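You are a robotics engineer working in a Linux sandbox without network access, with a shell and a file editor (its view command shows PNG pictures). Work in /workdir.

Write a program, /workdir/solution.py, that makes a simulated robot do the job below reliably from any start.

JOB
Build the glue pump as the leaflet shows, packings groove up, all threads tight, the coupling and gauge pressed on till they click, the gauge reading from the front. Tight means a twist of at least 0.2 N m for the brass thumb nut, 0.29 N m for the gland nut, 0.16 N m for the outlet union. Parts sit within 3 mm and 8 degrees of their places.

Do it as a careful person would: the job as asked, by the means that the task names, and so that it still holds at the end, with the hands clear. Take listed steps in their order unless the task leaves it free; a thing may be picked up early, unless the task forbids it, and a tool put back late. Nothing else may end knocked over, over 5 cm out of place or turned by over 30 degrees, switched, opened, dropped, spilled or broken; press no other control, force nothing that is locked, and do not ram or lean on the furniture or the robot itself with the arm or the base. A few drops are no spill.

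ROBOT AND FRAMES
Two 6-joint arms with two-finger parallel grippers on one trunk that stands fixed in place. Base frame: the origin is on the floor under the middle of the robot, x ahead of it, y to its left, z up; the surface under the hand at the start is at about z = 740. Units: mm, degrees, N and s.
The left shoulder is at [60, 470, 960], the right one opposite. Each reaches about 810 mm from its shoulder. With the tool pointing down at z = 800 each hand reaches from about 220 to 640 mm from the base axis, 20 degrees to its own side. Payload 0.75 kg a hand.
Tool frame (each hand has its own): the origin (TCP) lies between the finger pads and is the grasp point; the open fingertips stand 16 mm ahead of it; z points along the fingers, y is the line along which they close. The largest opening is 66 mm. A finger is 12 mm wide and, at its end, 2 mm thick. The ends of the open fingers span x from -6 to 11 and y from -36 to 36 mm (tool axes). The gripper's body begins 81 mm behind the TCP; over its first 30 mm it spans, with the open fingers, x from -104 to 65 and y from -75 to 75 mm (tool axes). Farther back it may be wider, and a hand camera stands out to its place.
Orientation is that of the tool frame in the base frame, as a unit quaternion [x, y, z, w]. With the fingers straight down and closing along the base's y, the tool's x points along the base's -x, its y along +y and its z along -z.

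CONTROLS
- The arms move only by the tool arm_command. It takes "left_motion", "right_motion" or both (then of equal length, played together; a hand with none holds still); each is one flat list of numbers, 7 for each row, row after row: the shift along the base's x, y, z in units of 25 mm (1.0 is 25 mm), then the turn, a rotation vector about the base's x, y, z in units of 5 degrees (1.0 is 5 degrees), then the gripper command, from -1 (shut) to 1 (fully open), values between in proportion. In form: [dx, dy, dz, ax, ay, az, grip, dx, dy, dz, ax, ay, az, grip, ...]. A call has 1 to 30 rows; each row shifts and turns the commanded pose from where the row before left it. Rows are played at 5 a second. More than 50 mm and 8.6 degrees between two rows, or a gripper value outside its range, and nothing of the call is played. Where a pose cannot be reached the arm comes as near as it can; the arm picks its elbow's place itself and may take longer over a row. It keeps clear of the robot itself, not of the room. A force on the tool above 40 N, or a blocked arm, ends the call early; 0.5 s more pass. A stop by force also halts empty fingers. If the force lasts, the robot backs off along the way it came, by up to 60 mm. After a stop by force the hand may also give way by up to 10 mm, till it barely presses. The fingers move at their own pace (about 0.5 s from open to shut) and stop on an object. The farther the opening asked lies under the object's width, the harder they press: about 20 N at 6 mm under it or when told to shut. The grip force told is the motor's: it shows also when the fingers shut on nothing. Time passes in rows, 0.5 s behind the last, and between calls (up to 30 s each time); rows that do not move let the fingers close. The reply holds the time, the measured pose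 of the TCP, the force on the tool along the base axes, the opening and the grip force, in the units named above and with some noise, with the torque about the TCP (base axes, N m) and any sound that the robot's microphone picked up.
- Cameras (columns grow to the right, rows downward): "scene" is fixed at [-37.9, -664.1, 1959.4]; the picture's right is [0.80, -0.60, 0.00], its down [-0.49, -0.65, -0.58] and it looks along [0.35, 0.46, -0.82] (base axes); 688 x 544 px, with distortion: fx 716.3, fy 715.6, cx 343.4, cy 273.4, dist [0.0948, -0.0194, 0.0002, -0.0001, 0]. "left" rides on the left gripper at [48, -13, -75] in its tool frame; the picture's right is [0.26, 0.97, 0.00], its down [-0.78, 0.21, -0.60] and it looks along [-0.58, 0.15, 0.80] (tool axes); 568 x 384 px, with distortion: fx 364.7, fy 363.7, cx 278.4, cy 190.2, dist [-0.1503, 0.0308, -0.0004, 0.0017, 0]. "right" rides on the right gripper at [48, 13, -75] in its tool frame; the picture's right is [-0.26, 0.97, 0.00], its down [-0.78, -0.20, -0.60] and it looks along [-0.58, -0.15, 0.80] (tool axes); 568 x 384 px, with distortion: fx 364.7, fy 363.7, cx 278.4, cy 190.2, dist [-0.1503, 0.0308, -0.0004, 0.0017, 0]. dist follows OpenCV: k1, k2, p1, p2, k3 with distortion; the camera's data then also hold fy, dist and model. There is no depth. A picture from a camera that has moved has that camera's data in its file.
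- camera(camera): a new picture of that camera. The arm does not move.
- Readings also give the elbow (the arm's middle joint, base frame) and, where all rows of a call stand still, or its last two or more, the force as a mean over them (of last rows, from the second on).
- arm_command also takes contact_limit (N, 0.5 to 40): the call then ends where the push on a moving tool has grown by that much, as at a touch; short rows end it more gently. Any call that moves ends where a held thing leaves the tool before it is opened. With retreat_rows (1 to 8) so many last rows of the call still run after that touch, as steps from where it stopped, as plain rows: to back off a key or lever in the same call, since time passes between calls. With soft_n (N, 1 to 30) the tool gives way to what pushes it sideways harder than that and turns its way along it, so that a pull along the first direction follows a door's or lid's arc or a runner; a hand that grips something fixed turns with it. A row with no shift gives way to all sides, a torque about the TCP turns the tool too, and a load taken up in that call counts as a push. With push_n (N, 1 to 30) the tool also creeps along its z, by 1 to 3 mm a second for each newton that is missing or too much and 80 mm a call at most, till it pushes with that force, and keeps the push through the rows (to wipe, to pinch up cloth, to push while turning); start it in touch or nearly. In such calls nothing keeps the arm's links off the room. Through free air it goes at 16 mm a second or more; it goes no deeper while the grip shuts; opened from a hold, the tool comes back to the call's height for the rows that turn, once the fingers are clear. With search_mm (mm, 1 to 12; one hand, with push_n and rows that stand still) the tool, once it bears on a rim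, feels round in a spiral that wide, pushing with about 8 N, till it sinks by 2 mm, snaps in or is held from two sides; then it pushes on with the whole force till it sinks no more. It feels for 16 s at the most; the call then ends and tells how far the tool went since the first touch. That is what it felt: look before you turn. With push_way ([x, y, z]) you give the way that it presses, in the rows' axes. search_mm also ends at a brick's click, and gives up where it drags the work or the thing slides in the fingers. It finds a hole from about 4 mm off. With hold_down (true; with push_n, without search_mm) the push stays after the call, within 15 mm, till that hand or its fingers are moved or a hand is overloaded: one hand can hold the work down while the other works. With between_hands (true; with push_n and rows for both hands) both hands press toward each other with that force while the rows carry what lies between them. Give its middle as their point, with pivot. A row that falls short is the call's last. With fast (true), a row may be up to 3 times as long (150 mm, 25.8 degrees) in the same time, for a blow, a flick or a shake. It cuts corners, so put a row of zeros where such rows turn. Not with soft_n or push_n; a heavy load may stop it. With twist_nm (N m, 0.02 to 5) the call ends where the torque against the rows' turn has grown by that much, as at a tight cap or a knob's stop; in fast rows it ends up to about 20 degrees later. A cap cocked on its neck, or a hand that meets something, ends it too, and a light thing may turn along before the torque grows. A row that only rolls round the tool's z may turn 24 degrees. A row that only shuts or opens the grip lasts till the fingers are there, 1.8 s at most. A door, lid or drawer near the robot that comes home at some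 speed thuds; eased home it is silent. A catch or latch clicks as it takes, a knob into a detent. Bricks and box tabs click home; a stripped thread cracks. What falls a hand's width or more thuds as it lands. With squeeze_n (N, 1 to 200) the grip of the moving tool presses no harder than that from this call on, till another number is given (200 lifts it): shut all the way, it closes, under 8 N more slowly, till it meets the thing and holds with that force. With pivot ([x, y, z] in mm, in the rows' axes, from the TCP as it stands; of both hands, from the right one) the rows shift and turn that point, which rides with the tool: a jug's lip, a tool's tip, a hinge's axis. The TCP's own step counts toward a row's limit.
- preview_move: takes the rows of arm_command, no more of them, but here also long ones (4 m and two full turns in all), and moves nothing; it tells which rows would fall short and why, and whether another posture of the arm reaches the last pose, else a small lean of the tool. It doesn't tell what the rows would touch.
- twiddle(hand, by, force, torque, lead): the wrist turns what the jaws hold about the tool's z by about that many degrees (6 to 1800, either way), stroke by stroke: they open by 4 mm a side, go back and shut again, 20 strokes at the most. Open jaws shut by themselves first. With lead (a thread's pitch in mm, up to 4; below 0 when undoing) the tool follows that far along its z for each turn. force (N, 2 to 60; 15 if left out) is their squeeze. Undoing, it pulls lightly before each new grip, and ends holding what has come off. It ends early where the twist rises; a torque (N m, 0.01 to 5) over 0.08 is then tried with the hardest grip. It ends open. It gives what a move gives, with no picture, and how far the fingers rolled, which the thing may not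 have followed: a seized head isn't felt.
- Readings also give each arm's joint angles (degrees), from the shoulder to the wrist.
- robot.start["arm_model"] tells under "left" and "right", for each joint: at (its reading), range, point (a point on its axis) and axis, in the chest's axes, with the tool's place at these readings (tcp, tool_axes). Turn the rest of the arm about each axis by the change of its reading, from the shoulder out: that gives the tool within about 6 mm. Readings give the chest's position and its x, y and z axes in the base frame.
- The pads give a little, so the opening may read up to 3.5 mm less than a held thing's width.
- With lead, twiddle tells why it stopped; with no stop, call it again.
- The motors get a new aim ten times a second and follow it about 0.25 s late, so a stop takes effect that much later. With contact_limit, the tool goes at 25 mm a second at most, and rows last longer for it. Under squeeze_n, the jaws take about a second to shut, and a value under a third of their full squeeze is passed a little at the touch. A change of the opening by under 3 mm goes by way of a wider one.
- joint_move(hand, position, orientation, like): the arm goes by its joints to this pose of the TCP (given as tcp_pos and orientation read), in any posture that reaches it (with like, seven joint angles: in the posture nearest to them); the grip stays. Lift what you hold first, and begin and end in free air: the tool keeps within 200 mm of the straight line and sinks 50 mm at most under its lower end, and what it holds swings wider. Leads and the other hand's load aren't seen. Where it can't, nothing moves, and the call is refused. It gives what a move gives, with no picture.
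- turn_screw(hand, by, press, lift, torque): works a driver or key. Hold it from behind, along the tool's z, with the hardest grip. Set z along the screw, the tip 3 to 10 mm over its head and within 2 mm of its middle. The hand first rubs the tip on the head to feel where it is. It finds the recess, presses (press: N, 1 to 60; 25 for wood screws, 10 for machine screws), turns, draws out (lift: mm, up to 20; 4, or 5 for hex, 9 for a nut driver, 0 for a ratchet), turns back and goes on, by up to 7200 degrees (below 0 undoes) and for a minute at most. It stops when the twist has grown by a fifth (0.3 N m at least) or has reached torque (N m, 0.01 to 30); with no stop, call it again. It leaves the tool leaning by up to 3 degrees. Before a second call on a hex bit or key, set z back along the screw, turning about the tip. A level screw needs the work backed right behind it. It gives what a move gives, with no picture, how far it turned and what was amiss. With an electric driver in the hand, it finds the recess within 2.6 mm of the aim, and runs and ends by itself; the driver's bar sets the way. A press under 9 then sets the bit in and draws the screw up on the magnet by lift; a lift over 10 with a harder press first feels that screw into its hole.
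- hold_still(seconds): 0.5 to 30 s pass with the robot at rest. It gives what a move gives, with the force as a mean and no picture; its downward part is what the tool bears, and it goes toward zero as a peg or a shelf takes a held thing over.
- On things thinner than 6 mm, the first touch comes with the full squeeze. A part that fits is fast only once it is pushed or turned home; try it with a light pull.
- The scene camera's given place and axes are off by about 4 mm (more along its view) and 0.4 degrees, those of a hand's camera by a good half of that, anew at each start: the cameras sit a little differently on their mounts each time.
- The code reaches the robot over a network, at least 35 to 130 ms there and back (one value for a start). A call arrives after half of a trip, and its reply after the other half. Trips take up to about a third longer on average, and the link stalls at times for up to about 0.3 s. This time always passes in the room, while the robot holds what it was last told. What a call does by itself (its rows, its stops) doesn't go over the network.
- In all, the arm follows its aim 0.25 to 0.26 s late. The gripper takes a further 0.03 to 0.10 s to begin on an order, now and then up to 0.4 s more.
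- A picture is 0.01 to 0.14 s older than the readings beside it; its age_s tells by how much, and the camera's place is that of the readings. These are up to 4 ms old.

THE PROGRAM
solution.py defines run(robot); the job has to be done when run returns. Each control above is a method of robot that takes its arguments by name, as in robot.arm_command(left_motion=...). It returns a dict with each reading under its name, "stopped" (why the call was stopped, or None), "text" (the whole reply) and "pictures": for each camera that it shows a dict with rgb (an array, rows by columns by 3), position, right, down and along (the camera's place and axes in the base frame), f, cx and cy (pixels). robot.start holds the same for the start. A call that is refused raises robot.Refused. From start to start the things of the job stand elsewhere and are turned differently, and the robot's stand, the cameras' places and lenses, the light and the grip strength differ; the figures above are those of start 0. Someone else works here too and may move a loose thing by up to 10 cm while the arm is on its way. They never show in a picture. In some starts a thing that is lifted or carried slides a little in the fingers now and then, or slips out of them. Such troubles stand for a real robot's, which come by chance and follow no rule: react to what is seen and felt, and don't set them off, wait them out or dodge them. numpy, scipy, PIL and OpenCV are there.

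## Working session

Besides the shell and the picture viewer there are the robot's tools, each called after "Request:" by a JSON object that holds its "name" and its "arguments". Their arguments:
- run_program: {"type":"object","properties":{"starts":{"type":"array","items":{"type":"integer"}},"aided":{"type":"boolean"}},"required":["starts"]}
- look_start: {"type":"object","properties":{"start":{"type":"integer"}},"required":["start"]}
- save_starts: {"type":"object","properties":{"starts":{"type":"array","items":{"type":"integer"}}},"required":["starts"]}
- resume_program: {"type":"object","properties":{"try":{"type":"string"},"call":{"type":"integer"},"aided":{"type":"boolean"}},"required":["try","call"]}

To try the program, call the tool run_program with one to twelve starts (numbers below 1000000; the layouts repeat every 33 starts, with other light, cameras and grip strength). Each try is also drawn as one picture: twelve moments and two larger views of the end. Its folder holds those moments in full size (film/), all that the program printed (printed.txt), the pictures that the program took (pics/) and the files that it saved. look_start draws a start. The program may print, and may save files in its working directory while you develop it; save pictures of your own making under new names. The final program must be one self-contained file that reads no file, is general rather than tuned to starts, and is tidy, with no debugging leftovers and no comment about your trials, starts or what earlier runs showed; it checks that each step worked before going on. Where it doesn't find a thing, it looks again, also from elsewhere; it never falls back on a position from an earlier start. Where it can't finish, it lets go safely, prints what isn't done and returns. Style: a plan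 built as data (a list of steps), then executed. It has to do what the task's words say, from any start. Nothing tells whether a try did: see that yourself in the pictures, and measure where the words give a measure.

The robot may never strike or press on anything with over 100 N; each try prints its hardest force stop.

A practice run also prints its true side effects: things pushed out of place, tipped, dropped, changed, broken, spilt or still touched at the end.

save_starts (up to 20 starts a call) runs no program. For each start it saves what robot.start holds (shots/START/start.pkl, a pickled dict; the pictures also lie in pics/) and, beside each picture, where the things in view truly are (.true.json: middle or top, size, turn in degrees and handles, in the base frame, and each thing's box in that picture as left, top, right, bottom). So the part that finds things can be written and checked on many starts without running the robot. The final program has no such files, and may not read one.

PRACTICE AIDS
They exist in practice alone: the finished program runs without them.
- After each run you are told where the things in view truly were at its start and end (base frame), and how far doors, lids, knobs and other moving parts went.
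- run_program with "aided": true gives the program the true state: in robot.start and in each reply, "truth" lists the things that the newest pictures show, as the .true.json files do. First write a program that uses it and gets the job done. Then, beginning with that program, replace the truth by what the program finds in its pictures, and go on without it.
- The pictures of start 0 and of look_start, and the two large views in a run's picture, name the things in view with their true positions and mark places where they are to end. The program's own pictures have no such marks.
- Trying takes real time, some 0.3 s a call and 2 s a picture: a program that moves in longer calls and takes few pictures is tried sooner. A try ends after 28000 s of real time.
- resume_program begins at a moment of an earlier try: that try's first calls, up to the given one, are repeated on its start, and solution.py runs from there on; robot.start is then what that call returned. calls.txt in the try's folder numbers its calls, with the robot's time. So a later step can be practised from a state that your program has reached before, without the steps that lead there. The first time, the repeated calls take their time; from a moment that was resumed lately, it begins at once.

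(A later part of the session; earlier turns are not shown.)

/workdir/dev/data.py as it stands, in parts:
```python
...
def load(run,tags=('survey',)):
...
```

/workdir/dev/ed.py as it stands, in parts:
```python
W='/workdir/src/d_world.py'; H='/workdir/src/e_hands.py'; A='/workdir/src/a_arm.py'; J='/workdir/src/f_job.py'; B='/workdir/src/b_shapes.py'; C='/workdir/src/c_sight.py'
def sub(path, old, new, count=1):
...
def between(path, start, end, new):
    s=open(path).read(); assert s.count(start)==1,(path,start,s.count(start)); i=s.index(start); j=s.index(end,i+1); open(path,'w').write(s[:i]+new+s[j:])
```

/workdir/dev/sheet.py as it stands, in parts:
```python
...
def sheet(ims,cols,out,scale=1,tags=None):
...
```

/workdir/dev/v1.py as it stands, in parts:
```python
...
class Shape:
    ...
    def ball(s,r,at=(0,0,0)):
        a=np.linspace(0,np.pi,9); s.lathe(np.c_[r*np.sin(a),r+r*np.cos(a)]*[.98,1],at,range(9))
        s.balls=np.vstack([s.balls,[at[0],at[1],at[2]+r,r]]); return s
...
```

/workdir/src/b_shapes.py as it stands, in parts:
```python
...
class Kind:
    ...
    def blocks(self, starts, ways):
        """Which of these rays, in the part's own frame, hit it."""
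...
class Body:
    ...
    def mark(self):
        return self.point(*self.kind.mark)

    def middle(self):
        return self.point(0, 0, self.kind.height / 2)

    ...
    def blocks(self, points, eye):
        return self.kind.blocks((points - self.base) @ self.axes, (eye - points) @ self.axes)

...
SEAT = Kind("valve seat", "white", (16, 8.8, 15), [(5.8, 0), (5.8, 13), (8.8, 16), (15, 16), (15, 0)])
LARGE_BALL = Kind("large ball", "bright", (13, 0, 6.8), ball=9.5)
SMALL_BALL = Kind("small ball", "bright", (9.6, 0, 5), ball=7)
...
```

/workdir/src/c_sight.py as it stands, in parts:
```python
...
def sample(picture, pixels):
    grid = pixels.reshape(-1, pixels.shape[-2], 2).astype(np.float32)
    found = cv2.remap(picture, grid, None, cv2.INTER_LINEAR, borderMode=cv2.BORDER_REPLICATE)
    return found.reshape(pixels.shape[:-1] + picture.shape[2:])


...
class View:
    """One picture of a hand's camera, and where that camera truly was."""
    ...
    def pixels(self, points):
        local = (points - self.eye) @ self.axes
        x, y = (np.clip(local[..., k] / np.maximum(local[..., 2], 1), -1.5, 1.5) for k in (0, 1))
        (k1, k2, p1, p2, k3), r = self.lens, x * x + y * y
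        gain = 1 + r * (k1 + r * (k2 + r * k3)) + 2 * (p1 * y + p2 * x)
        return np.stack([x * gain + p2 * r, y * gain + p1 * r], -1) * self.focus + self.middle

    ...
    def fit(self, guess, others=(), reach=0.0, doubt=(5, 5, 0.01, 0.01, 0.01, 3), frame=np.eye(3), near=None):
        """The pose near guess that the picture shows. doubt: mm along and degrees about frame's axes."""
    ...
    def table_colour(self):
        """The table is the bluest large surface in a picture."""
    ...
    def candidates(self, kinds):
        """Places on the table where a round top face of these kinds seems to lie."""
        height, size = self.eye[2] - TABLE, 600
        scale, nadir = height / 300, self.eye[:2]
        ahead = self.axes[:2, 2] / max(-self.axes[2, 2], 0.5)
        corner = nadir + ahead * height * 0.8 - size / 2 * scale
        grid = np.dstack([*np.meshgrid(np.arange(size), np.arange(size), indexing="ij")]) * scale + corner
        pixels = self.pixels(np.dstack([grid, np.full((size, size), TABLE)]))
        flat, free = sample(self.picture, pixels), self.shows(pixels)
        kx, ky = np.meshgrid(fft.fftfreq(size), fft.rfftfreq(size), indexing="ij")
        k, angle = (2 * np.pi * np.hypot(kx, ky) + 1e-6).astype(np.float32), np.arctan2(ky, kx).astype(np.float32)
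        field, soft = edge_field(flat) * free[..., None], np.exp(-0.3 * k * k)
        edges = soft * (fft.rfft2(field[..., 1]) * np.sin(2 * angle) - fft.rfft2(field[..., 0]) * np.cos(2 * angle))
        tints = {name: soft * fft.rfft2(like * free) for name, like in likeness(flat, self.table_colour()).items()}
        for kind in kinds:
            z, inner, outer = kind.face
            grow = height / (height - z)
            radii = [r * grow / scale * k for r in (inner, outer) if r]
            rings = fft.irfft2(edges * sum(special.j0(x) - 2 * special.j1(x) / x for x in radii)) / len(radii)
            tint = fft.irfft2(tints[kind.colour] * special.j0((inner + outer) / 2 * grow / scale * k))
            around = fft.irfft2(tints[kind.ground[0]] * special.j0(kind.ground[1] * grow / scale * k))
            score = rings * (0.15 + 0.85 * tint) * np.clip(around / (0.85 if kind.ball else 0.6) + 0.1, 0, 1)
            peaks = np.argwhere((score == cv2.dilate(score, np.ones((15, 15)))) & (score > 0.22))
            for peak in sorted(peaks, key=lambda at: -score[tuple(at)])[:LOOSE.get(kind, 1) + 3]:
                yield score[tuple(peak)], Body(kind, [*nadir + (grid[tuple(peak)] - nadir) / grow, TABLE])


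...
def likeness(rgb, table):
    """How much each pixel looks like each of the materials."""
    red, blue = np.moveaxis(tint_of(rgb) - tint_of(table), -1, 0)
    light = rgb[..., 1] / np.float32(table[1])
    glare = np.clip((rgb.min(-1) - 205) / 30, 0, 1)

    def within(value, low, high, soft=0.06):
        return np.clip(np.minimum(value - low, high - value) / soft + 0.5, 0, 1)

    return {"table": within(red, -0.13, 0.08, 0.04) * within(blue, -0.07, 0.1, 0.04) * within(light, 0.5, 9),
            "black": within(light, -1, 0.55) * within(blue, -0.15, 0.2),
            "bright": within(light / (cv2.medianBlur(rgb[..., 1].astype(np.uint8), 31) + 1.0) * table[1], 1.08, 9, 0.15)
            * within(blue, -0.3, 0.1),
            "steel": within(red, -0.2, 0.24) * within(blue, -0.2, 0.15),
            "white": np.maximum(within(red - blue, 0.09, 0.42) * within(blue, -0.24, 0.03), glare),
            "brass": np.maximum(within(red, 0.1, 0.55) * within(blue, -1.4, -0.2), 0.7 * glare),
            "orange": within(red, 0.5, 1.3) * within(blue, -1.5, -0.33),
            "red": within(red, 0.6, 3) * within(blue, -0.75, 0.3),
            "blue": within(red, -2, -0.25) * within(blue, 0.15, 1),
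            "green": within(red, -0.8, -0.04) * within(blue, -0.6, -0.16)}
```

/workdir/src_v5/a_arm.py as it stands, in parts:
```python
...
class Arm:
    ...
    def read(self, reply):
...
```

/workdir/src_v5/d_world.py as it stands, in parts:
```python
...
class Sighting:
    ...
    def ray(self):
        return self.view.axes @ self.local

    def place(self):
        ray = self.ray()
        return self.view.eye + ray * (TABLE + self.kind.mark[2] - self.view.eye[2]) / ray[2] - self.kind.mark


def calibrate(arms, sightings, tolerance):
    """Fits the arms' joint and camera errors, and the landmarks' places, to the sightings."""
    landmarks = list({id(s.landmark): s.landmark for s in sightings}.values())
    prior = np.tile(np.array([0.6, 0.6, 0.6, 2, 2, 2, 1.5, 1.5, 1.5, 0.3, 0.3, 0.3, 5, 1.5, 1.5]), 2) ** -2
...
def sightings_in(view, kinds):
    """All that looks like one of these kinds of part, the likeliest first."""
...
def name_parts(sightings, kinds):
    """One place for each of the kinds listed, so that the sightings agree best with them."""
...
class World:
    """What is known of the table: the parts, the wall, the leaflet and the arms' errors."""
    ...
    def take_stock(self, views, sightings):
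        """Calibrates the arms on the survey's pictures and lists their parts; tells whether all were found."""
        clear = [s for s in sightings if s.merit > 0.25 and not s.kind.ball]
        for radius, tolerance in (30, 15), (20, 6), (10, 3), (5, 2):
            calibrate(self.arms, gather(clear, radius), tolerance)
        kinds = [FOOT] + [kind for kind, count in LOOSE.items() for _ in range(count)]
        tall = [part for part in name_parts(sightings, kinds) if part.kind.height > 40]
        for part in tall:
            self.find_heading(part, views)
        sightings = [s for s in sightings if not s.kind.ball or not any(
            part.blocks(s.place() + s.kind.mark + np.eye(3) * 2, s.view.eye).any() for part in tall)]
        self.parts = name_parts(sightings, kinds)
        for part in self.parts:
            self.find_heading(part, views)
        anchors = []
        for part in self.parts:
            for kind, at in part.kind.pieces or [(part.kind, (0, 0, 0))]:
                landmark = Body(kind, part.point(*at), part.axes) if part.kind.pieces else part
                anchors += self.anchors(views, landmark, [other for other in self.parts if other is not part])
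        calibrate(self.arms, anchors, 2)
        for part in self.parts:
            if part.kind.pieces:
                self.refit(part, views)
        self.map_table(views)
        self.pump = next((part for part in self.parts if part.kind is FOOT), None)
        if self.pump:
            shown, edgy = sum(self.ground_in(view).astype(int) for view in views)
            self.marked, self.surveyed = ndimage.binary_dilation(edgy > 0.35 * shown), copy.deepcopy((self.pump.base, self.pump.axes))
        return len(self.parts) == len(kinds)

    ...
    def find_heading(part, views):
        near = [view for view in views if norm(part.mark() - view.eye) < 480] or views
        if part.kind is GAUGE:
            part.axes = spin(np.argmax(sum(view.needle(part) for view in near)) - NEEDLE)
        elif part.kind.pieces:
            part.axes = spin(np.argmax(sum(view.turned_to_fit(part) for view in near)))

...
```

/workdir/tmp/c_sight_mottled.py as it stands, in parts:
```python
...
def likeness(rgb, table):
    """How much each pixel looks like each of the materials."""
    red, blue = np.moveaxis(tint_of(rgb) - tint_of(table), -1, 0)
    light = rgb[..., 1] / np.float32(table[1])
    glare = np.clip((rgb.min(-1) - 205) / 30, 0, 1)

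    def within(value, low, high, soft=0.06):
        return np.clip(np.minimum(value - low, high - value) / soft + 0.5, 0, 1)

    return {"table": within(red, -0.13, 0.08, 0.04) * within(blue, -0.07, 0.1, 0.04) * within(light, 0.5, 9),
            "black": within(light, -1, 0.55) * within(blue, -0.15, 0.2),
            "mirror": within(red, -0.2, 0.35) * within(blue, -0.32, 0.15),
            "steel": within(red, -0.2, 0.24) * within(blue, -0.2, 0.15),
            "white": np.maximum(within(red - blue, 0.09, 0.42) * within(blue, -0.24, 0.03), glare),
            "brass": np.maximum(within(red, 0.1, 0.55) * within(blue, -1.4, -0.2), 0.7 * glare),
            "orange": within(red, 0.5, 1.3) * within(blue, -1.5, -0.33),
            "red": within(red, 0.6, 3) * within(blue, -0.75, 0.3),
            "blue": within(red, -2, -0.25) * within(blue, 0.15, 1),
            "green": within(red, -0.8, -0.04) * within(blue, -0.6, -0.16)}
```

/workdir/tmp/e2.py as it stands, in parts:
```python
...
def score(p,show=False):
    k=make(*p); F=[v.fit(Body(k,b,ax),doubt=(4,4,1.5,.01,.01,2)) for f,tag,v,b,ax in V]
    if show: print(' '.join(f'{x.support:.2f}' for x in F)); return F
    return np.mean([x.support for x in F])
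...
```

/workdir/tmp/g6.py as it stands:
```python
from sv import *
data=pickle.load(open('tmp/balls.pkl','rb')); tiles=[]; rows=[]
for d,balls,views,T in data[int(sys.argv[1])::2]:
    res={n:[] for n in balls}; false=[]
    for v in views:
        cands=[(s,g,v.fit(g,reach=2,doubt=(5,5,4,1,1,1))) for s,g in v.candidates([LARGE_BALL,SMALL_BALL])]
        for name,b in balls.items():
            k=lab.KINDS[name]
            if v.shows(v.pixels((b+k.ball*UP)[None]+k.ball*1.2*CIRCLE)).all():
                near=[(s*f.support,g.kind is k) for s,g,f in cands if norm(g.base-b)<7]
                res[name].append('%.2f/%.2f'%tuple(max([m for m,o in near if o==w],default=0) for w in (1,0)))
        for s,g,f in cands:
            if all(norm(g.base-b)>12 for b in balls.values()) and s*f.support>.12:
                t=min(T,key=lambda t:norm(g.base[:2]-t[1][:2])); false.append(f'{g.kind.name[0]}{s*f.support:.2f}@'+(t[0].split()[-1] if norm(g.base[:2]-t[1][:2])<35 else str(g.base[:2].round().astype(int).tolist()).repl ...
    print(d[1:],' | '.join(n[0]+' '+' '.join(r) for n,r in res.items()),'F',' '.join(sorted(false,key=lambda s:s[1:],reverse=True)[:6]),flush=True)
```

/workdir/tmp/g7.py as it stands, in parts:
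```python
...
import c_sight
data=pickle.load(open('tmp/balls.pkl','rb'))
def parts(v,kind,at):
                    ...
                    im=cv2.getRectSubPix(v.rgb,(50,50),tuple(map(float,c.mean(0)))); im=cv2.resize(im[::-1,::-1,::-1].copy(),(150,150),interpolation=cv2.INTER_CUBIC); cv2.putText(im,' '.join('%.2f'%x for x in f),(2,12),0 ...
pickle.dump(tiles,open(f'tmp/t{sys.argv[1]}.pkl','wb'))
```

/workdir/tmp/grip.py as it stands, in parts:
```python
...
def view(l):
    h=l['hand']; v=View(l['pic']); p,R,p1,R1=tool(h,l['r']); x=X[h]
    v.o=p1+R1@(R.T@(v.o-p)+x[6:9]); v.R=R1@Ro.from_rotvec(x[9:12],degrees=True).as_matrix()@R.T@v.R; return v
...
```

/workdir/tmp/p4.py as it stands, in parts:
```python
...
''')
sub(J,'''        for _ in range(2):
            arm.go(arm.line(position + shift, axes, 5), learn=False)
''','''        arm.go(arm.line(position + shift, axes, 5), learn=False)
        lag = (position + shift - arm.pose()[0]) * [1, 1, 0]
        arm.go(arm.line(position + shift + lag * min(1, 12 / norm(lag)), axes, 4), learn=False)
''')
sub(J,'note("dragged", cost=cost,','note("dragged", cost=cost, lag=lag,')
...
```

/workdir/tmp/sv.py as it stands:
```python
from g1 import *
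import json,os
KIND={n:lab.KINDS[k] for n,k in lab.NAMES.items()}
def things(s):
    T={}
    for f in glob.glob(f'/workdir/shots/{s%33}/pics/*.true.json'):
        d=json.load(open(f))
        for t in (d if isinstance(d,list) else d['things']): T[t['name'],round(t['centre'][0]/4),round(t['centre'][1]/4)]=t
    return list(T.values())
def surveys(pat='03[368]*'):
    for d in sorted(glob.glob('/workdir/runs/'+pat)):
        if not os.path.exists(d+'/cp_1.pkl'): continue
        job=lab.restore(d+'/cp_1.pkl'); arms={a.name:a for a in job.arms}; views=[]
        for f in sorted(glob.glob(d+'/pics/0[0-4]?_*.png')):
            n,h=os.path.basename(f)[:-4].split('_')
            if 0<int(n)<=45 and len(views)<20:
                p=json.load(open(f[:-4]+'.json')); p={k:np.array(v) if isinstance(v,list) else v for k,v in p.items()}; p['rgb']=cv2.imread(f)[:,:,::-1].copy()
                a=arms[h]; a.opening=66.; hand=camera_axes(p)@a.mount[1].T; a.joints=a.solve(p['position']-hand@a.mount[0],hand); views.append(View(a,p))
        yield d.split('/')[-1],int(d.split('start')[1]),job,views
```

View /workdir/tmp/a.jpg

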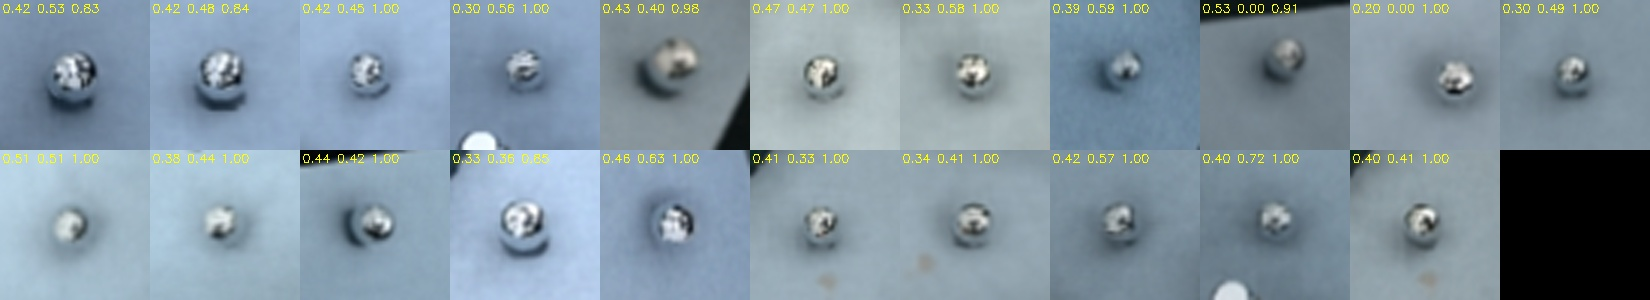

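```bash
cd /workdir; python3 - <<'E'
import sys; sys.path.insert(0,'dev'); from ed import *
sub(C,'''            "bright": within(light / (cv2.medianBlur(rgb[..., 1].astype(np.uint8), 31) + 1.0) * table[1], 1.08, 9, 0.15)
            * within(blue, -0.3, 0.1),''','''            "mirror": within(abs(contrast), 0.07, 9, 0.1) * within(blue, -0.32, 0.12) * within(red, -0.2, 0.35),''')
sub(C,'''    glare = np''','''    contrast = rgb[..., 1] / (cv2.medianBlur(rgb[..., 1].astype(np.uint8), 31) + 1.0) - 1
    glare = np''')
sub(B,'"bright"','"mirror"',2)
E
export OMP_NUM_THREADS=1; (python3 tmp/g6.py 0 > tmp/o0.txt & python3 tmp/g6.py 1 > tmp/o1.txt; wait); cat tmp/o0.txt tmp/o1.txt | cut -c1-260
```

```text
33_start0 l 0.29/0.26 0.27/0.00 0.23/0.25 | s 0.22/0.13 0.29/0.16 0.24/0.18 F s0.49@[533,365] s0.39@nut s0.39@[515,-85] s0.35@piston s0.33@nut s0.33@[620,-61]
33_start13 l 0.33/0.22 0.41/0.24 | s 0.28/0.16 0.25/0.18 0.32/0.15 0.38/0.20 F s0.59@[494,271] s0.43@[504,323] s0.42@[486,50] s0.40@[567,46] s0.38@[574,107] s0.36@[489,49]
33_start24 l 0.28/0.00 0.00/0.00 0.26/0.00 0.29/0.20 | s 0.28/0.15 0.25/0.21 0.00/0.00 F s0.61@piston s0.47@[493,-40] l0.45@ring s0.40@piston l0.36@piston s0.36@[494,-34]
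33_start28 l 0.24/0.13 0.22/0.19 0.25/0.21 | s 0.24/0.17 0.28/0.14 0.27/0.12 0.26/0.12 0.00/0.00 F s0.62@[347,537] l0.50@packing s0.49@[330,560] s0.46@[315,523] s0.42@[561,-77] s0.41@packing
33_start8 l 0.35/0.18 0.42/0.19 0.37/0.25 0.39/0.27 0.00/0.00 F s0.67@[434,565] s0.62@[487,539] l0.60@packing s0.53@[450,93] s0.30@[585,-251] s0.28@packing
36_start11 l 0.35/0.31 0.26/0.33 0.34/0.31 0.31/0.22 | s 0.31/0.20 0.31/0.20 0.34/0.16 0.36/0.23 F s0.52@piston s0.49@[361,559] l0.48@packing s0.44@[477,-74] s0.41@[482,-72] s0.38@[591,40]
36_start26 l 0.31/0.00 0.22/0.22 0.28/0.16 0.29/0.21 | s 0.29/0.00 0.30/0.26 0.00/0.19 F s0.65@[246,551] l0.58@packing s0.54@[463,-37] l0.45@packing l0.38@packing s0.38@[572,78]
36_start35 l 0.30/0.22 0.21/0.19 0.28/0.22 0.11/0.21 | s 0.30/0.16 0.24/0.10 0.36/0.19 F s0.57@[542,651] l0.54@packing s0.54@[546,602] l0.51@packing s0.50@[493,55] l0.48@packing
36_start51 l 0.33/0.21 0.35/0.19 0.32/0.23 | s 0.28/0.12 0.17/0.16 0.20/0.17 F s0.52@piston s0.44@[483,-41] s0.37@[484,-33] s0.33@[564,-38] s0.31@seat s0.30@[483,115]
36_start6 s 0.24/0.25 0.26/0.25 0.23/0.00 0.00/0.00 F l0.56@packing s0.48@[573,509] s0.46@piston s0.42@[499,133] s0.39@[430,-81] s0.37@[433,-45]
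36_start9 l 0.31/0.00 0.35/0.00 0.29/0.28 | s 0.33/0.16 0.31/0.11 0.28/0.23 F l0.54@packing s0.50@[422,5] s0.42@[509,0] s0.42@[452,200] s0.40@[428,4] s0.40@[418,458]
38_start17 l 0.29/0.00 0.22/0.15 0.18/0.17 0.00/0.20 0.28/0.28 0.00/0.18 0.00/0.00 | s 0.23/0.00 0.19/0.00 0.25/0.17 0.26/0.14 F s0.53@[349,539] l0.47@packing s0.40@[561,86] s0.33@packing s0.30@[423,4] s0.25@[495,353]
38_start21 l 0.46/0.30 0.52/0.28 0.46/0.32 | s 0.37/0.22 0.31/0.17 F l0.58@ring s0.55@[260,86] l0.54@packing l0.48@packing s0.40@[530,-8] s0.38@packing
38_start23 l 0.27/0.25 0.34/0.25 | s 0.21/0.18 0.00/0.20 F s0.44@piston s0.41@[511,389] l0.38@packing l0.37@ring s0.36@[277,-1] s0.35@[257,-6]
38_start29 l 0.27/0.00 0.28/0.21 | s 0.20/0.15 0.21/0.10 0.25/0.21 F l0.55@packing s0.49@piston l0.45@ring s0.42@[252,408] s0.41@[369,-48] s0.40@[505,-36]
38_start32 s 0.23/0.15 0.27/0.11 0.29/0.11 0.00/0.00 F s0.61@[353,599] s0.60@[340,561] l0.45@packing l0.43@packing l0.41@packing s0.38@[522,106]
38_start7 s 0.30/0.15 0.31/0.15 0.33/0.28 F s0.55@[629,164] l0.54@packing s0.43@[346,-64] l0.40@[254,-173] s0.39@[483,-3] l0.36@[278,230]
33_start12 s 0.26/0.13 0.26/0.17 F s0.58@[595,526] l0.54@packing l0.43@packing l0.39@packing l0.39@packing s0.37@[532,373]
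33_start19 l 0.42/0.23 0.43/0.22 0.00/0.00 | s 0.34/0.00 0.21/0.00 0.25/0.16 0.23/0.11 F s0.64@[292,547] s0.50@[507,98] s0.44@[266,571] s0.41@[536,97] s0.41@[526,35] s0.41@[259,534]
33_start27 l 0.51/0.22 0.49/0.26 | s 0.30/0.17 F s0.47@cylinder s0.45@piston s0.45@nut s0.44@piston s0.44@[497,118] l0.40@packing
33_start3 l 0.38/0.24 0.33/0.22 F s0.55@piston s0.38@[421,-108] s0.35@[463,424] l0.32@ring s0.31@[376,33] s0.29@[575,62]
36_start1 l 0.31/0.00 0.26/0.26 0.29/0.00 | s 0.30/0.19 0.23/0.16 0.32/0.29 F s0.56@piston s0.51@[289,515] s0.46@[511,392] l0.45@packing s0.42@packing l0.36@[290,512]
36_start16 l 0.36/0.23 0.35/0.22 | s 0.28/0.19 0.24/0.16 0.20/0.24 F l0.57@ring s0.52@[737,325] l0.48@packing l0.43@packing s0.40@[591,-106] s0.40@[449,-179]
36_start31 l 0.32/0.23 0.34/0.20 0.35/0.23 | s 0.22/0.14 0.24/0.18 0.25/0.17 0.32/0.16 0.28/0.16 F l0.54@packing l0.49@packing l0.44@ring s0.42@packing s0.39@packing s0.39@[546,405]
36_start4 l 0.35/0.00 0.35/0.25 | s 0.32/0.14 0.35/0.16 0.38/0.13 0.00/0.00 F s0.62@cage l0.55@ring l0.51@packing l0.50@packing l0.46@packing s0.46@[235,548]
36_start57 l 0.36/0.00 0.33/0.00 | s 0.33/0.15 0.00/0.00 0.24/0.14 F s0.64@piston s0.53@piston s0.43@[494,-39] l0.38@ring s0.33@[493,-33] l0.31@[409,22]
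36_start60 l 0.42/0.23 0.43/0.20 | s 0.31/0.16 F l0.55@packing s0.46@cylinder s0.32@[291,12] s0.31@nut s0.31@[300,441] s0.31@[278,-12]
38_start15 l 0.28/0.00 0.00/0.00 0.00/0.00 | s 0.28/0.13 F s0.60@piston s0.51@[323,502] l0.49@ring l0.47@packing s0.47@[388,-103] s0.46@[526,-56]
38_start20 l 0.25/0.26 0.21/0.22 0.18/0.21 | s 0.33/0.12 0.32/0.11 0.39/0.15 F s0.61@[504,572] l0.51@ring s0.51@[560,547] l0.48@packing s0.47@[483,-40] s0.32@piston
38_start22 l 0.30/0.22 0.29/0.21 | s 0.27/0.13 0.28/0.13 0.21/0.00 0.17/0.00 F s0.58@piston s0.53@[275,429] l0.52@packing s0.47@[507,48] s0.45@[359,-15] l0.43@packing
38_start25 s 0.28/0.16 0.26/0.14 0.29/0.16 0.30/0.15 F l0.57@ring l0.52@packing s0.48@[505,47] l0.41@packing l0.37@packing s0.35@[502,302]
38_start30 l 0.27/0.22 0.37/0.19 0.35/0.25 | s 0.25/0.20 0.22/0.00 0.30/0.24 0.21/0.00 F s0.61@[650,223] s0.49@[645,188] s0.48@[559,-42] s0.43@[414,-82] s0.42@[545,-13] l0.40@packing
38_start49 l 0.35/0.21 0.35/0.20 0.34/0.21 | s 0.26/0.16 0.24/0.21 0.20/0.14 F s0.49@[448,-182] s0.41@[736,323] l0.40@ring s0.40@[584,-30] s0.40@[583,-268] l0.39@packing
```

```bash
cd /workdir; cat > tmp/g8.py <<'E'
from sv import *
import c_sight
src=open('/workdir/src/c_sight.py').read().replace('score > 0.22','score > 0.15').replace('LOOSE.get(kind, 1) + 3','10')
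ns={}; exec(src,ns); View.candidates=ns['View'].candidates
data=pickle.load(open('tmp/balls.pkl','rb')); rows=[]
ang=np.linspace(0,2*np.pi,24,endpoint=False); C=np.c_[np.cos(ang),np.sin(ang),0*ang]
for d,balls,views,T in data[int(sys.argv[1])::2]:
    for vi,v in enumerate(views):
        tc=v.table_colour()
        for s,g in v.candidates([LARGE_BALL,SMALL_BALL]):
            f=v.fit(g,reach=2,doubt=(5,5,4,1,1,1))
            if s*f.support<.07: continue
            k=g.kind; lab_=[n for n,b in balls.items() if norm(g.base-b)<8]
            t=min(T,key=lambda t:norm(g.base[:2]-t[1][:2])); near=t[0] if norm(g.base[:2]-t[1][:2])<35 else ''
            c=v.pixels(f.middle()); R=k.ball*v.focus[0]/((f.middle()-v.eye)@v.axes[:,2])
            gx=np.linspace(-3,3,41); px=c+R*np.dstack(np.meshgrid(gx,gx))
            rings=sample(v.picture,v.pixels(f.mark()+np.arange(0.2,4,.2)[:,None,None]*k.face[2]*C))
            rows.append(dict(d=d,vi=vi,kind=k.name,true=lab_[0] if lab_ else '',near=near,s=s,sup=f.support,base=g.base,dist=norm(g.base-v.eye),patch=sample(v.picture,px).astype(np.uint8),rings=rings,tc=tc))
pickle.dump(rows,open(f'tmp/t{sys.argv[1]}.pkl','wb'))
E
export OMP_NUM_THREADS=1; time (python3 tmp/g8.py 0 & python3 tmp/g8.py 1; wait); cat > tmp/g9.py <<'E'
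from sv import *
R=pickle.load(open('tmp/t0.pkl','rb'))+pickle.load(open('tmp/t1.pkl','rb'))
R=[r for r in R if not (r['near'].endswith('ball') and not r['true'])]
T=[r for r in R if r['true']==r['kind']]; F=[r for r in R if not r['true'] and not r['near']]
print(len(R),len(T),len(F))
if __name__=='__main__':
    F.sort(key=lambda r:-r['s']*r['sup']); T.sort(key=lambda r:r['s']*r['sup'])
    tile=lambda r:cv2.resize(r['patch'][::-1,::-1,::-1],(80,80),interpolation=cv2.INTER_CUBIC)
    sheet([tile(r) for r in T[::4][:40]+F[:300:3]],20,'tmp/a.jpg')
E
python3 tmp/g9.py
```

```text
4254 198 2651
real	0m54.892s
user	1m42.016s
sys	0m2.378s
```

View /workdir/tmp/a.jpg

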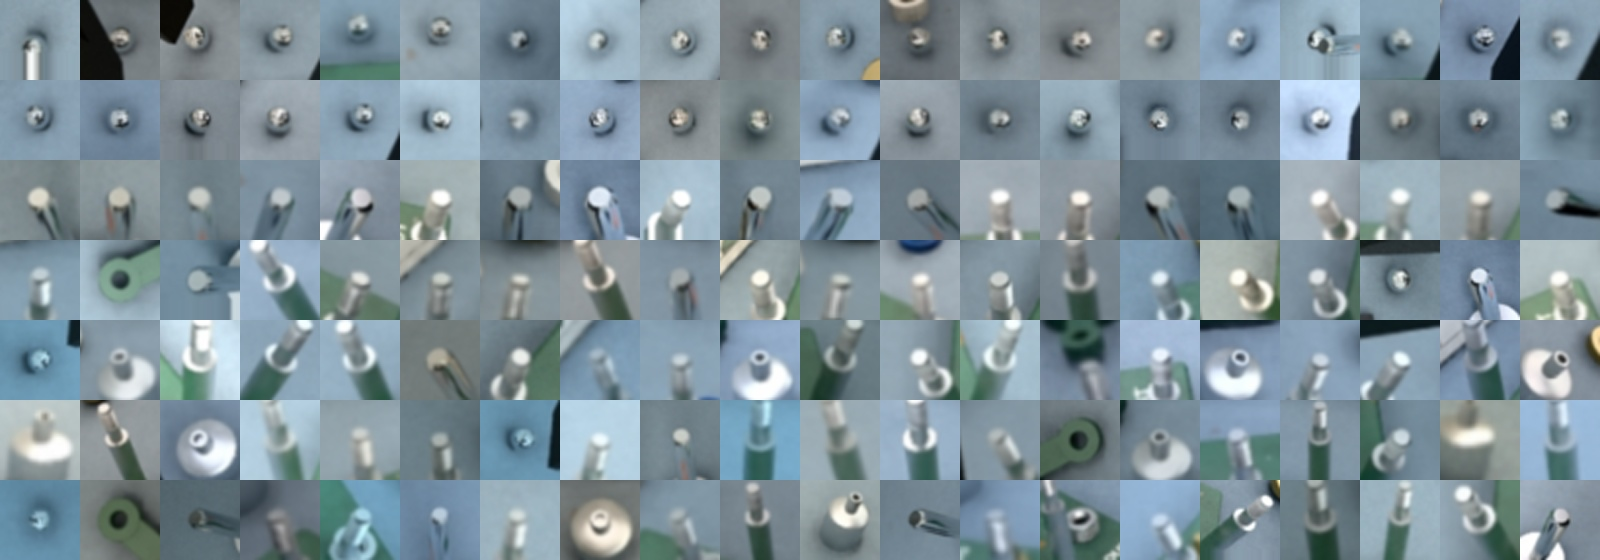

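```bash
cd /workdir; python3 - <<'E'
import sys; sys.path.insert(0,'dev'); from ed import *
sub(C,'''& (score > 0.22))
            for peak in sorted(peaks, key=lambda at: -score[tuple(at)])[:LOOSE.get(kind, 1) + 3]:''','''& (score > 0.2))
            for peak in sorted(peaks, key=lambda at: -score[tuple(at)])[:10 if kind.ball else LOOSE.get(kind, 1) + 3]:''')
sub(W,'''        return self.view.eye + ray * (TABLE + self.kind.mark[2] - self.view.eye[2]) / ray[2] - self.kind.mark
''','''        return self.view.eye + ray * (TABLE + self.kind.mark[2] - self.view.eye[2]) / ray[2] - self.kind.mark

    def belongs_to(self, bodies):
        """Whether it lies on or behind one of these bodies: a hole or the end of a rod looks much like a ball."""
        return any(body.blocks(self.place() + self.kind.mark + np.array([[0], [4], [9]]) * CIRCLE[::2, None].reshape(-1, 1, 3)[0] * 0 + 0, self.view.eye).any() for body in bodies)
''')
sub(W,'''        return any(body.blocks(self.place() + self.kind.mark + np.array([[0], [4], [9]]) * CIRCLE[::2, None].reshape(-1, 1, 3)[0] * 0 + 0, self.view.eye).any() for body in bodies)
''','''        points = self.place() + np.vstack([self.kind.mark + 2 * CIRCLE[::3], 7 * CIRCLE[::2] + UP])
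        return any(body.blocks(points, self.view.eye)[:4].any() or body.blocks(points[4:], self.view.eye).mean() > 0.6 for body in bodies)
''')
between(W,'''        tall = [part for part in name_parts''','''        anchors = []''','''        for _ in range(2):
            solid = [part for part in self.parts if not part.kind.ball]
            self.parts = name_parts([s for s in sightings if not (s.kind.ball and s.belongs_to(solid))], kinds)
            for part in self.parts:
                self.find_heading(part, views)
''')
E
sed -n 118,140p src/d_world.py
cat > tmp/g10.py <<'E'
from sv import *
data=pickle.load(open('tmp/balls.pkl','rb'))
import d_world
_np=d_world.name_parts; LAST=[]
def np2(s,k): LAST[:]=s; return _np(s,k)
d_world.name_parts=np2
for d,balls,views,T in data[int(sys.argv[1])::2]:
    arms=list({v.arm.name:v.arm for v in views}.values())
    for a in arms: a.errors[:]=0
    for v in views: v.place()
    t0=time.time(); S=[s for v in views for s in sightings_in(v,[*LOOSE,FOOT])]; w=World(arms); ok=w.take_stock(views,S)
    out=[]
    for k in LARGE_BALL,SMALL_BALL:
        p=[q for q in w.parts if q.kind is k]; b=balls.get(k.name)
        own=sum(s.merit for s in LAST if s.kind is k and p and norm(s.place()-p[0].base)<12)
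        bp=[q.base for q in w.parts if q.kind.ball]
        rest=[s for s in LAST if s.kind is k and all(norm(s.place()-q)>12 for q in bp)]
        rival=max([(sum(o.merit for o in rest if norm(o.place()-s.place())<12),s.place()[:2].round().tolist()) for s in rest],default=(0,0))
        out.append(f"{k.name[0]} err {norm((p[0].base-b)[:2]) if p and b is not None else -1:.1f} own {own:.2f} rival {rival[0]:.2f}@{rival[1]}")
    err=[min([norm(q.base[:2]-t[1][:2]) for q in w.parts if q.kind is KIND[t[0]]],default=99) for t in T if t[0] in KIND and t[0]!='pump foot']
    print(d,ok,' | '.join(out),'maxerr %.1f'%max(err),round(time.time()-t0),flush=True)
E
export OMP_NUM_THREADS=1; time (python3 tmp/g10.py 0 > tmp/o0.txt & python3 tmp/g10.py 1 > tmp/o1.txt; wait); cat tmp/o0.txt tmp/o1.txt | cut -c1-200
```

```text
    GRID = np.dstack([*np.mgrid[150:900:CELL, -650:850:CELL], np.full((150, 300), TABLE)])

    def __init__(self, arms):
        self.arms, self.parts, self.pump = arms, [], None
        self.bare = np.zeros(self.GRID.shape[:2], bool)

    def take_stock(self, views, sightings):
        """Calibrates the arms on the survey's pictures and lists their parts; tells whether all were found."""
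        clear = [s for s in sightings if s.merit > 0.25 and not s.kind.ball]
        for radius, tolerance in (30, 15), (20, 6), (10, 3), (5, 2):
            calibrate(self.arms, gather(clear, radius), tolerance)
        kinds = [FOOT] + [kind for kind, count in LOOSE.items() for _ in range(count)]
        for _ in range(2):
            solid = [part for part in self.parts if not part.kind.ball]
            self.parts = name_parts([s for s in sightings if not (s.kind.ball and s.belongs_to(solid))], kinds)
            for part in self.parts:
                self.find_heading(part, views)
        anchors = []
        for part in self.parts:
            for kind, at in part.kind.pieces or [(part.kind, (0, 0, 0))]:
                landmark = Body(kind, part.point(*at), part.axes) if part.kind.pieces else part
                anchors += self.anchors(views, landmark, [other for other in self.parts if other is not part])
        calibrate(self.arms, anchors, 2)
033_start0 False l err 1.8 own 1.29 rival 0.14@[549.0, 135.0] | s err 1.1 own 0.92 rival 0.10@[699.0, 259.0] maxerr 419.5 16
033_start13 False l err 2.0 own 0.95 rival 0.17@[323.0, 463.0] | s err 3.1 own 1.17 rival 0.19@[454.0, 216.0] maxerr 318.8 16
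033_start24 False l err 6.5 own 1.56 rival 0.14@[467.0, 291.0] | s err 6.8 own 0.69 rival 0.16@[470.0, 293.0] maxerr 330.7 16
033_start28 False l err 2.6 own 1.02 rival 0.12@[643.0, 242.0] | s err 1.7 own 1.33 rival 0.13@[249.0, 87.0] maxerr 11.2 15
033_start8 False l err 0.8 own 1.53 rival 0.15@[809.0, 84.0] | s err -1.0 own 0.51 rival 0.26@[764.0, 128.0] maxerr 99.0 17
036_start11 False l err 1.9 own 1.12 rival 0.15@[337.0, 377.0] | s err 1.4 own 1.34 rival 0.12@[650.0, -141.0] maxerr 19.8 17
036_start26 True l err 0.9 own 1.24 rival 0.22@[598.0, 261.0] | s err 2.5 own 0.73 rival 0.52@[465.0, -36.0] maxerr 18.1 17
036_start35 False l err 2.7 own 1.07 rival 0.17@[592.0, 290.0] | s err 2.1 own 1.05 rival 0.24@[530.0, 596.0] maxerr 12.3 17
036_start51 False l err 0.6 own 1.32 rival 0.19@[514.0, 159.0] | s err 2.0 own 0.67 rival 0.22@[603.0, 263.0] maxerr 99.0 17
036_start6 False l err -1.0 own 1.67 rival 0.11@[529.0, 477.0] | s err 6.2 own 1.19 rival 0.15@[536.0, 478.0] maxerr 16.9 17
036_start9 True l err 1.9 own 1.64 rival 0.12@[597.0, 204.0] | s err 0.9 own 1.03 rival 0.23@[778.0, 209.0] maxerr 23.9 17
038_start17 False l err 0.8 own 0.87 rival 0.30@[622.0, 171.0] | s err 2.0 own 1.47 rival 0.26@[621.0, 176.0] maxerr 13.5 18
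038_start21 False l err 1.3 own 1.43 rival 0.10@[686.0, 215.0] | s err 2.5 own 0.95 rival 0.24@[690.0, 229.0] maxerr 200.0 17
038_start23 False l err 1.1 own 0.64 rival 0.28@[248.0, 358.0] | s err 1.6 own 0.41 rival 0.26@[575.0, 205.0] maxerr 366.7 16
038_start29 True l err 3.8 own 0.81 rival 0.14@[635.0, 230.0] | s err 3.1 own 0.69 rival 0.31@[495.0, 227.0] maxerr 11.8 17
038_start32 False l err -1.0 own 0.80 rival 0.11@[598.0, 329.0] | s err 1.0 own 0.78 rival 0.37@[612.0, -79.0] maxerr 99.0 18
038_start7 False l err -1.0 own 0.90 rival 0.25@[241.0, 372.0] | s err 3.6 own 0.76 rival 0.37@[235.0, 373.0] maxerr 99.0 17
033_start12 True l err -1.0 own 0.82 rival 0.16@[549.0, 121.0] | s err 1.5 own 0.65 rival 0.23@[618.0, -41.0] maxerr 14.8 16
033_start19 True l err 0.3 own 0.82 rival 0.21@[538.0, 305.0] | s err 1.6 own 1.36 rival 0.38@[545.0, 312.0] maxerr 11.1 17
033_start27 False l err 1.0 own 1.35 rival 0.13@[589.0, 223.0] | s err 2.5 own 0.53 rival 0.10@[473.0, 87.0] maxerr 23.0 16
033_start3 False l err 0.7 own 0.68 rival 0.11@[657.0, 272.0] | s err -1.0 own 1.09 rival 0.24@[663.0, 273.0] maxerr 227.6 15
036_start1 False l err 3.1 own 0.93 rival 0.11@[292.0, 494.0] | s err 2.3 own 0.99 rival 0.16@[292.0, 494.0] maxerr 10.3 17
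036_start16 False l err 0.5 own 0.93 rival 0.00@0 | s err 0.5 own 0.93 rival 0.14@[603.0, 237.0] maxerr 14.4 17
036_start31 True l err 0.6 own 0.99 rival 0.00@0 | s err 0.2 own 1.53 rival 0.23@[663.0, -156.0] maxerr 16.4 16
036_start4 False l err 1.7 own 0.62 rival 0.00@0 | s err 1.4 own 1.07 rival 0.22@[612.0, 306.0] maxerr 13.8 16
036_start57 False l err 0.7 own 1.09 rival 0.11@[630.0, 234.0] | s err 0.5 own 0.75 rival 0.24@[636.0, 248.0] maxerr 322.6 16
036_start60 True l err 2.0 own 1.22 rival 0.00@0 | s err 5.0 own 0.47 rival 0.11@[562.0, -185.0] maxerr 24.2 17
038_start15 False l err 2.5 own 1.28 rival 0.11@[596.0, 188.0] | s err 2.4 own 0.29 rival 0.22@[524.0, 201.0] maxerr 12.0 17
038_start20 False l err 1.4 own 0.74 rival 0.00@0 | s err 0.3 own 1.28 rival 0.28@[660.0, 175.0] maxerr 241.6 16
038_start22 False l err 0.8 own 0.60 rival 0.12@[616.0, 344.0] | s err 3.1 own 1.35 rival 0.11@[617.0, 345.0] maxerr 13.3 16
038_start25 True l err -1.0 own 0.51 rival 0.12@[566.0, 10.0] | s err 0.5 own 1.12 rival 0.21@[659.0, 304.0] maxerr 19.5 17
038_start30 False l err 1.8 own 0.74 rival 0.30@[367.0, 326.0] | s err 2.5 own 1.47 rival 0.51@[644.0, 196.0] maxerr 99.0 17
038_start49 False l err 0.4 own 1.01 rival 0.10@[619.0, 147.0] | s err 0.3 own 1.07 rival 0.10@[669.0, 396.0] maxerr 14.1 16
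real	4m46.253s
user	8m55.621s
sys	0m2.599s
```

```bash
cd /workdir; cat > tmp/g11.py <<'E'
import sys
from sv import *
if len(sys.argv)>1:
    import d_world
    ns={}; exec(open('src_v5/d_world.py').read(),ns); World=ns['World']
data=pickle.load(open('tmp/balls.pkl','rb'))
for d,balls,views,T in data[:2]:
    arms=list({v.arm.name:v.arm for v in views}.values())
    for a in arms: a.errors[:]=0
    for v in views: v.place()
    S=[s for v in views for s in sightings_in(v,[*LOOSE,FOOT])]; w=World(arms); ok=w.take_stock(views,S)
    print(d,len(views),[v.arm.name[0] for v in views],ok,len(w.parts),len(T))
    for t in T:
        e=min([norm(q.base[:2]-t[1][:2]) for q in w.parts if q.kind is KIND.get(t[0])],default=99)
        if e>5: print(t,e)
E
export OMP_NUM_THREADS=1; python3 tmp/g11.py > tmp/o0.txt & python3 tmp/g11.py 1 > tmp/o1.txt; wait; cat tmp/o0.txt tmp/o1.txt; grep -h " survey " runs/03[368]*/notes.txt | tr '\n' ';'
```

```text
033_start0 12 ['l', 'l', 'l', 'l', 'l', 'l', 'l', 'l', 'l', 'l', 'r', 'r'] False 19 16
('pump foot', [428.0, 12.0, 800.0]) 12.036589642268623
('top casting', [653.0, 418.0, 761.0]) 16.157589068930346
('white packing', [364.0, -339.0, 744.0]) 419.5294562765319
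('brass thumb nut', [601.0, -442.0, 747.0]) 308.02395096260847
033_start12 12 ['l', 'l', 'l', 'l', 'l', 'l', 'l', 'l', 'l', 'l', 'r', 'r'] True 20 16
('pump foot', [419.0, 135.0, 800.0]) 10.55521797242517
('top casting', [473.0, 339.0, 761.0]) 14.757756050067417
033_start0 12 ['l', 'l', 'l', 'l', 'l', 'l', 'l', 'l', 'l', 'l', 'r', 'r'] False 19 16
('pump foot', [428.0, 12.0, 800.0]) 12.036589642268623
('top casting', [653.0, 418.0, 761.0]) 16.157589068930346
('white packing', [364.0, -339.0, 744.0]) 419.5294562765319
('brass thumb nut', [601.0, -442.0, 747.0]) 308.02395096260847
033_start12 12 ['l', 'l', 'l', 'l', 'l', 'l', 'l', 'l', 'l', 'l', 'r', 'r'] True 20 16
('pump foot', [419.0, 135.0, 800.0]) 10.55521797242517
('top casting', [473.0, 339.0, 761.0]) 14.757756050067417
45 survey  views=20 found=20 wall=640.00;45 survey  views=20 found=20 wall=685.00;45 survey  views=20 found=20 wall=690.00;45 survey  views=20 found=20 wall=695.00;45 survey  views=20 found=20 wall=740.00;45 survey  views=20 found=20 wall=740.00;45 survey  views=20 found=20 wall=640.00;45 survey  views=20 found=20 wall=695.00;45 survey  views=20 found=20 wall=645.00;45 survey  views=20 found=20 wall=690.00;87 survey  views=40 found=19 wall=640.00;45 survey  views=20 found=20 wall=735.00;45 survey  views=20 found=20 wall=695.00;45 survey  views=20 found=20 wall=680.00;45 survey  views=20 found=20 wall=640.00;45 survey  views=20 found=20 wall=685.00;45 survey  views=20 found=20 wall=640.00;45 survey  views=20 found=20 wall=740.00;45 survey  views=20 found=20 wall=740.00;45 survey  views=20 found=20 wall=695.00;45 survey  views=20 found=20 wall=640.00;45 survey  views=20 found=20 wall=640.00;45 survey  views=20 found=20 wall=695.00;45 survey  views=20 found=20 wall=680.00;45 survey  views=20 found=20 wall=635.00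;45 survey  views=20 found=20 wall=740.00;45 survey  views=20 found=20 wall=635.00;45 survey  views=20 found=20 wall=635.00;45 survey  views=20 found=20 wall=690.00;45 survey  views=20 found=20 wall=660.00;45 survey  views=20 found=20 wall=780.00;45 survey  views=20 found=20 wall=685.00;45 survey  views=20 found=20 wall=690.00;45 survey  views=20 found=20 wall=785.00;45 survey  views=20 found=20 wall=640.00;45 survey  views=20 found=20 wall=750.00;
```

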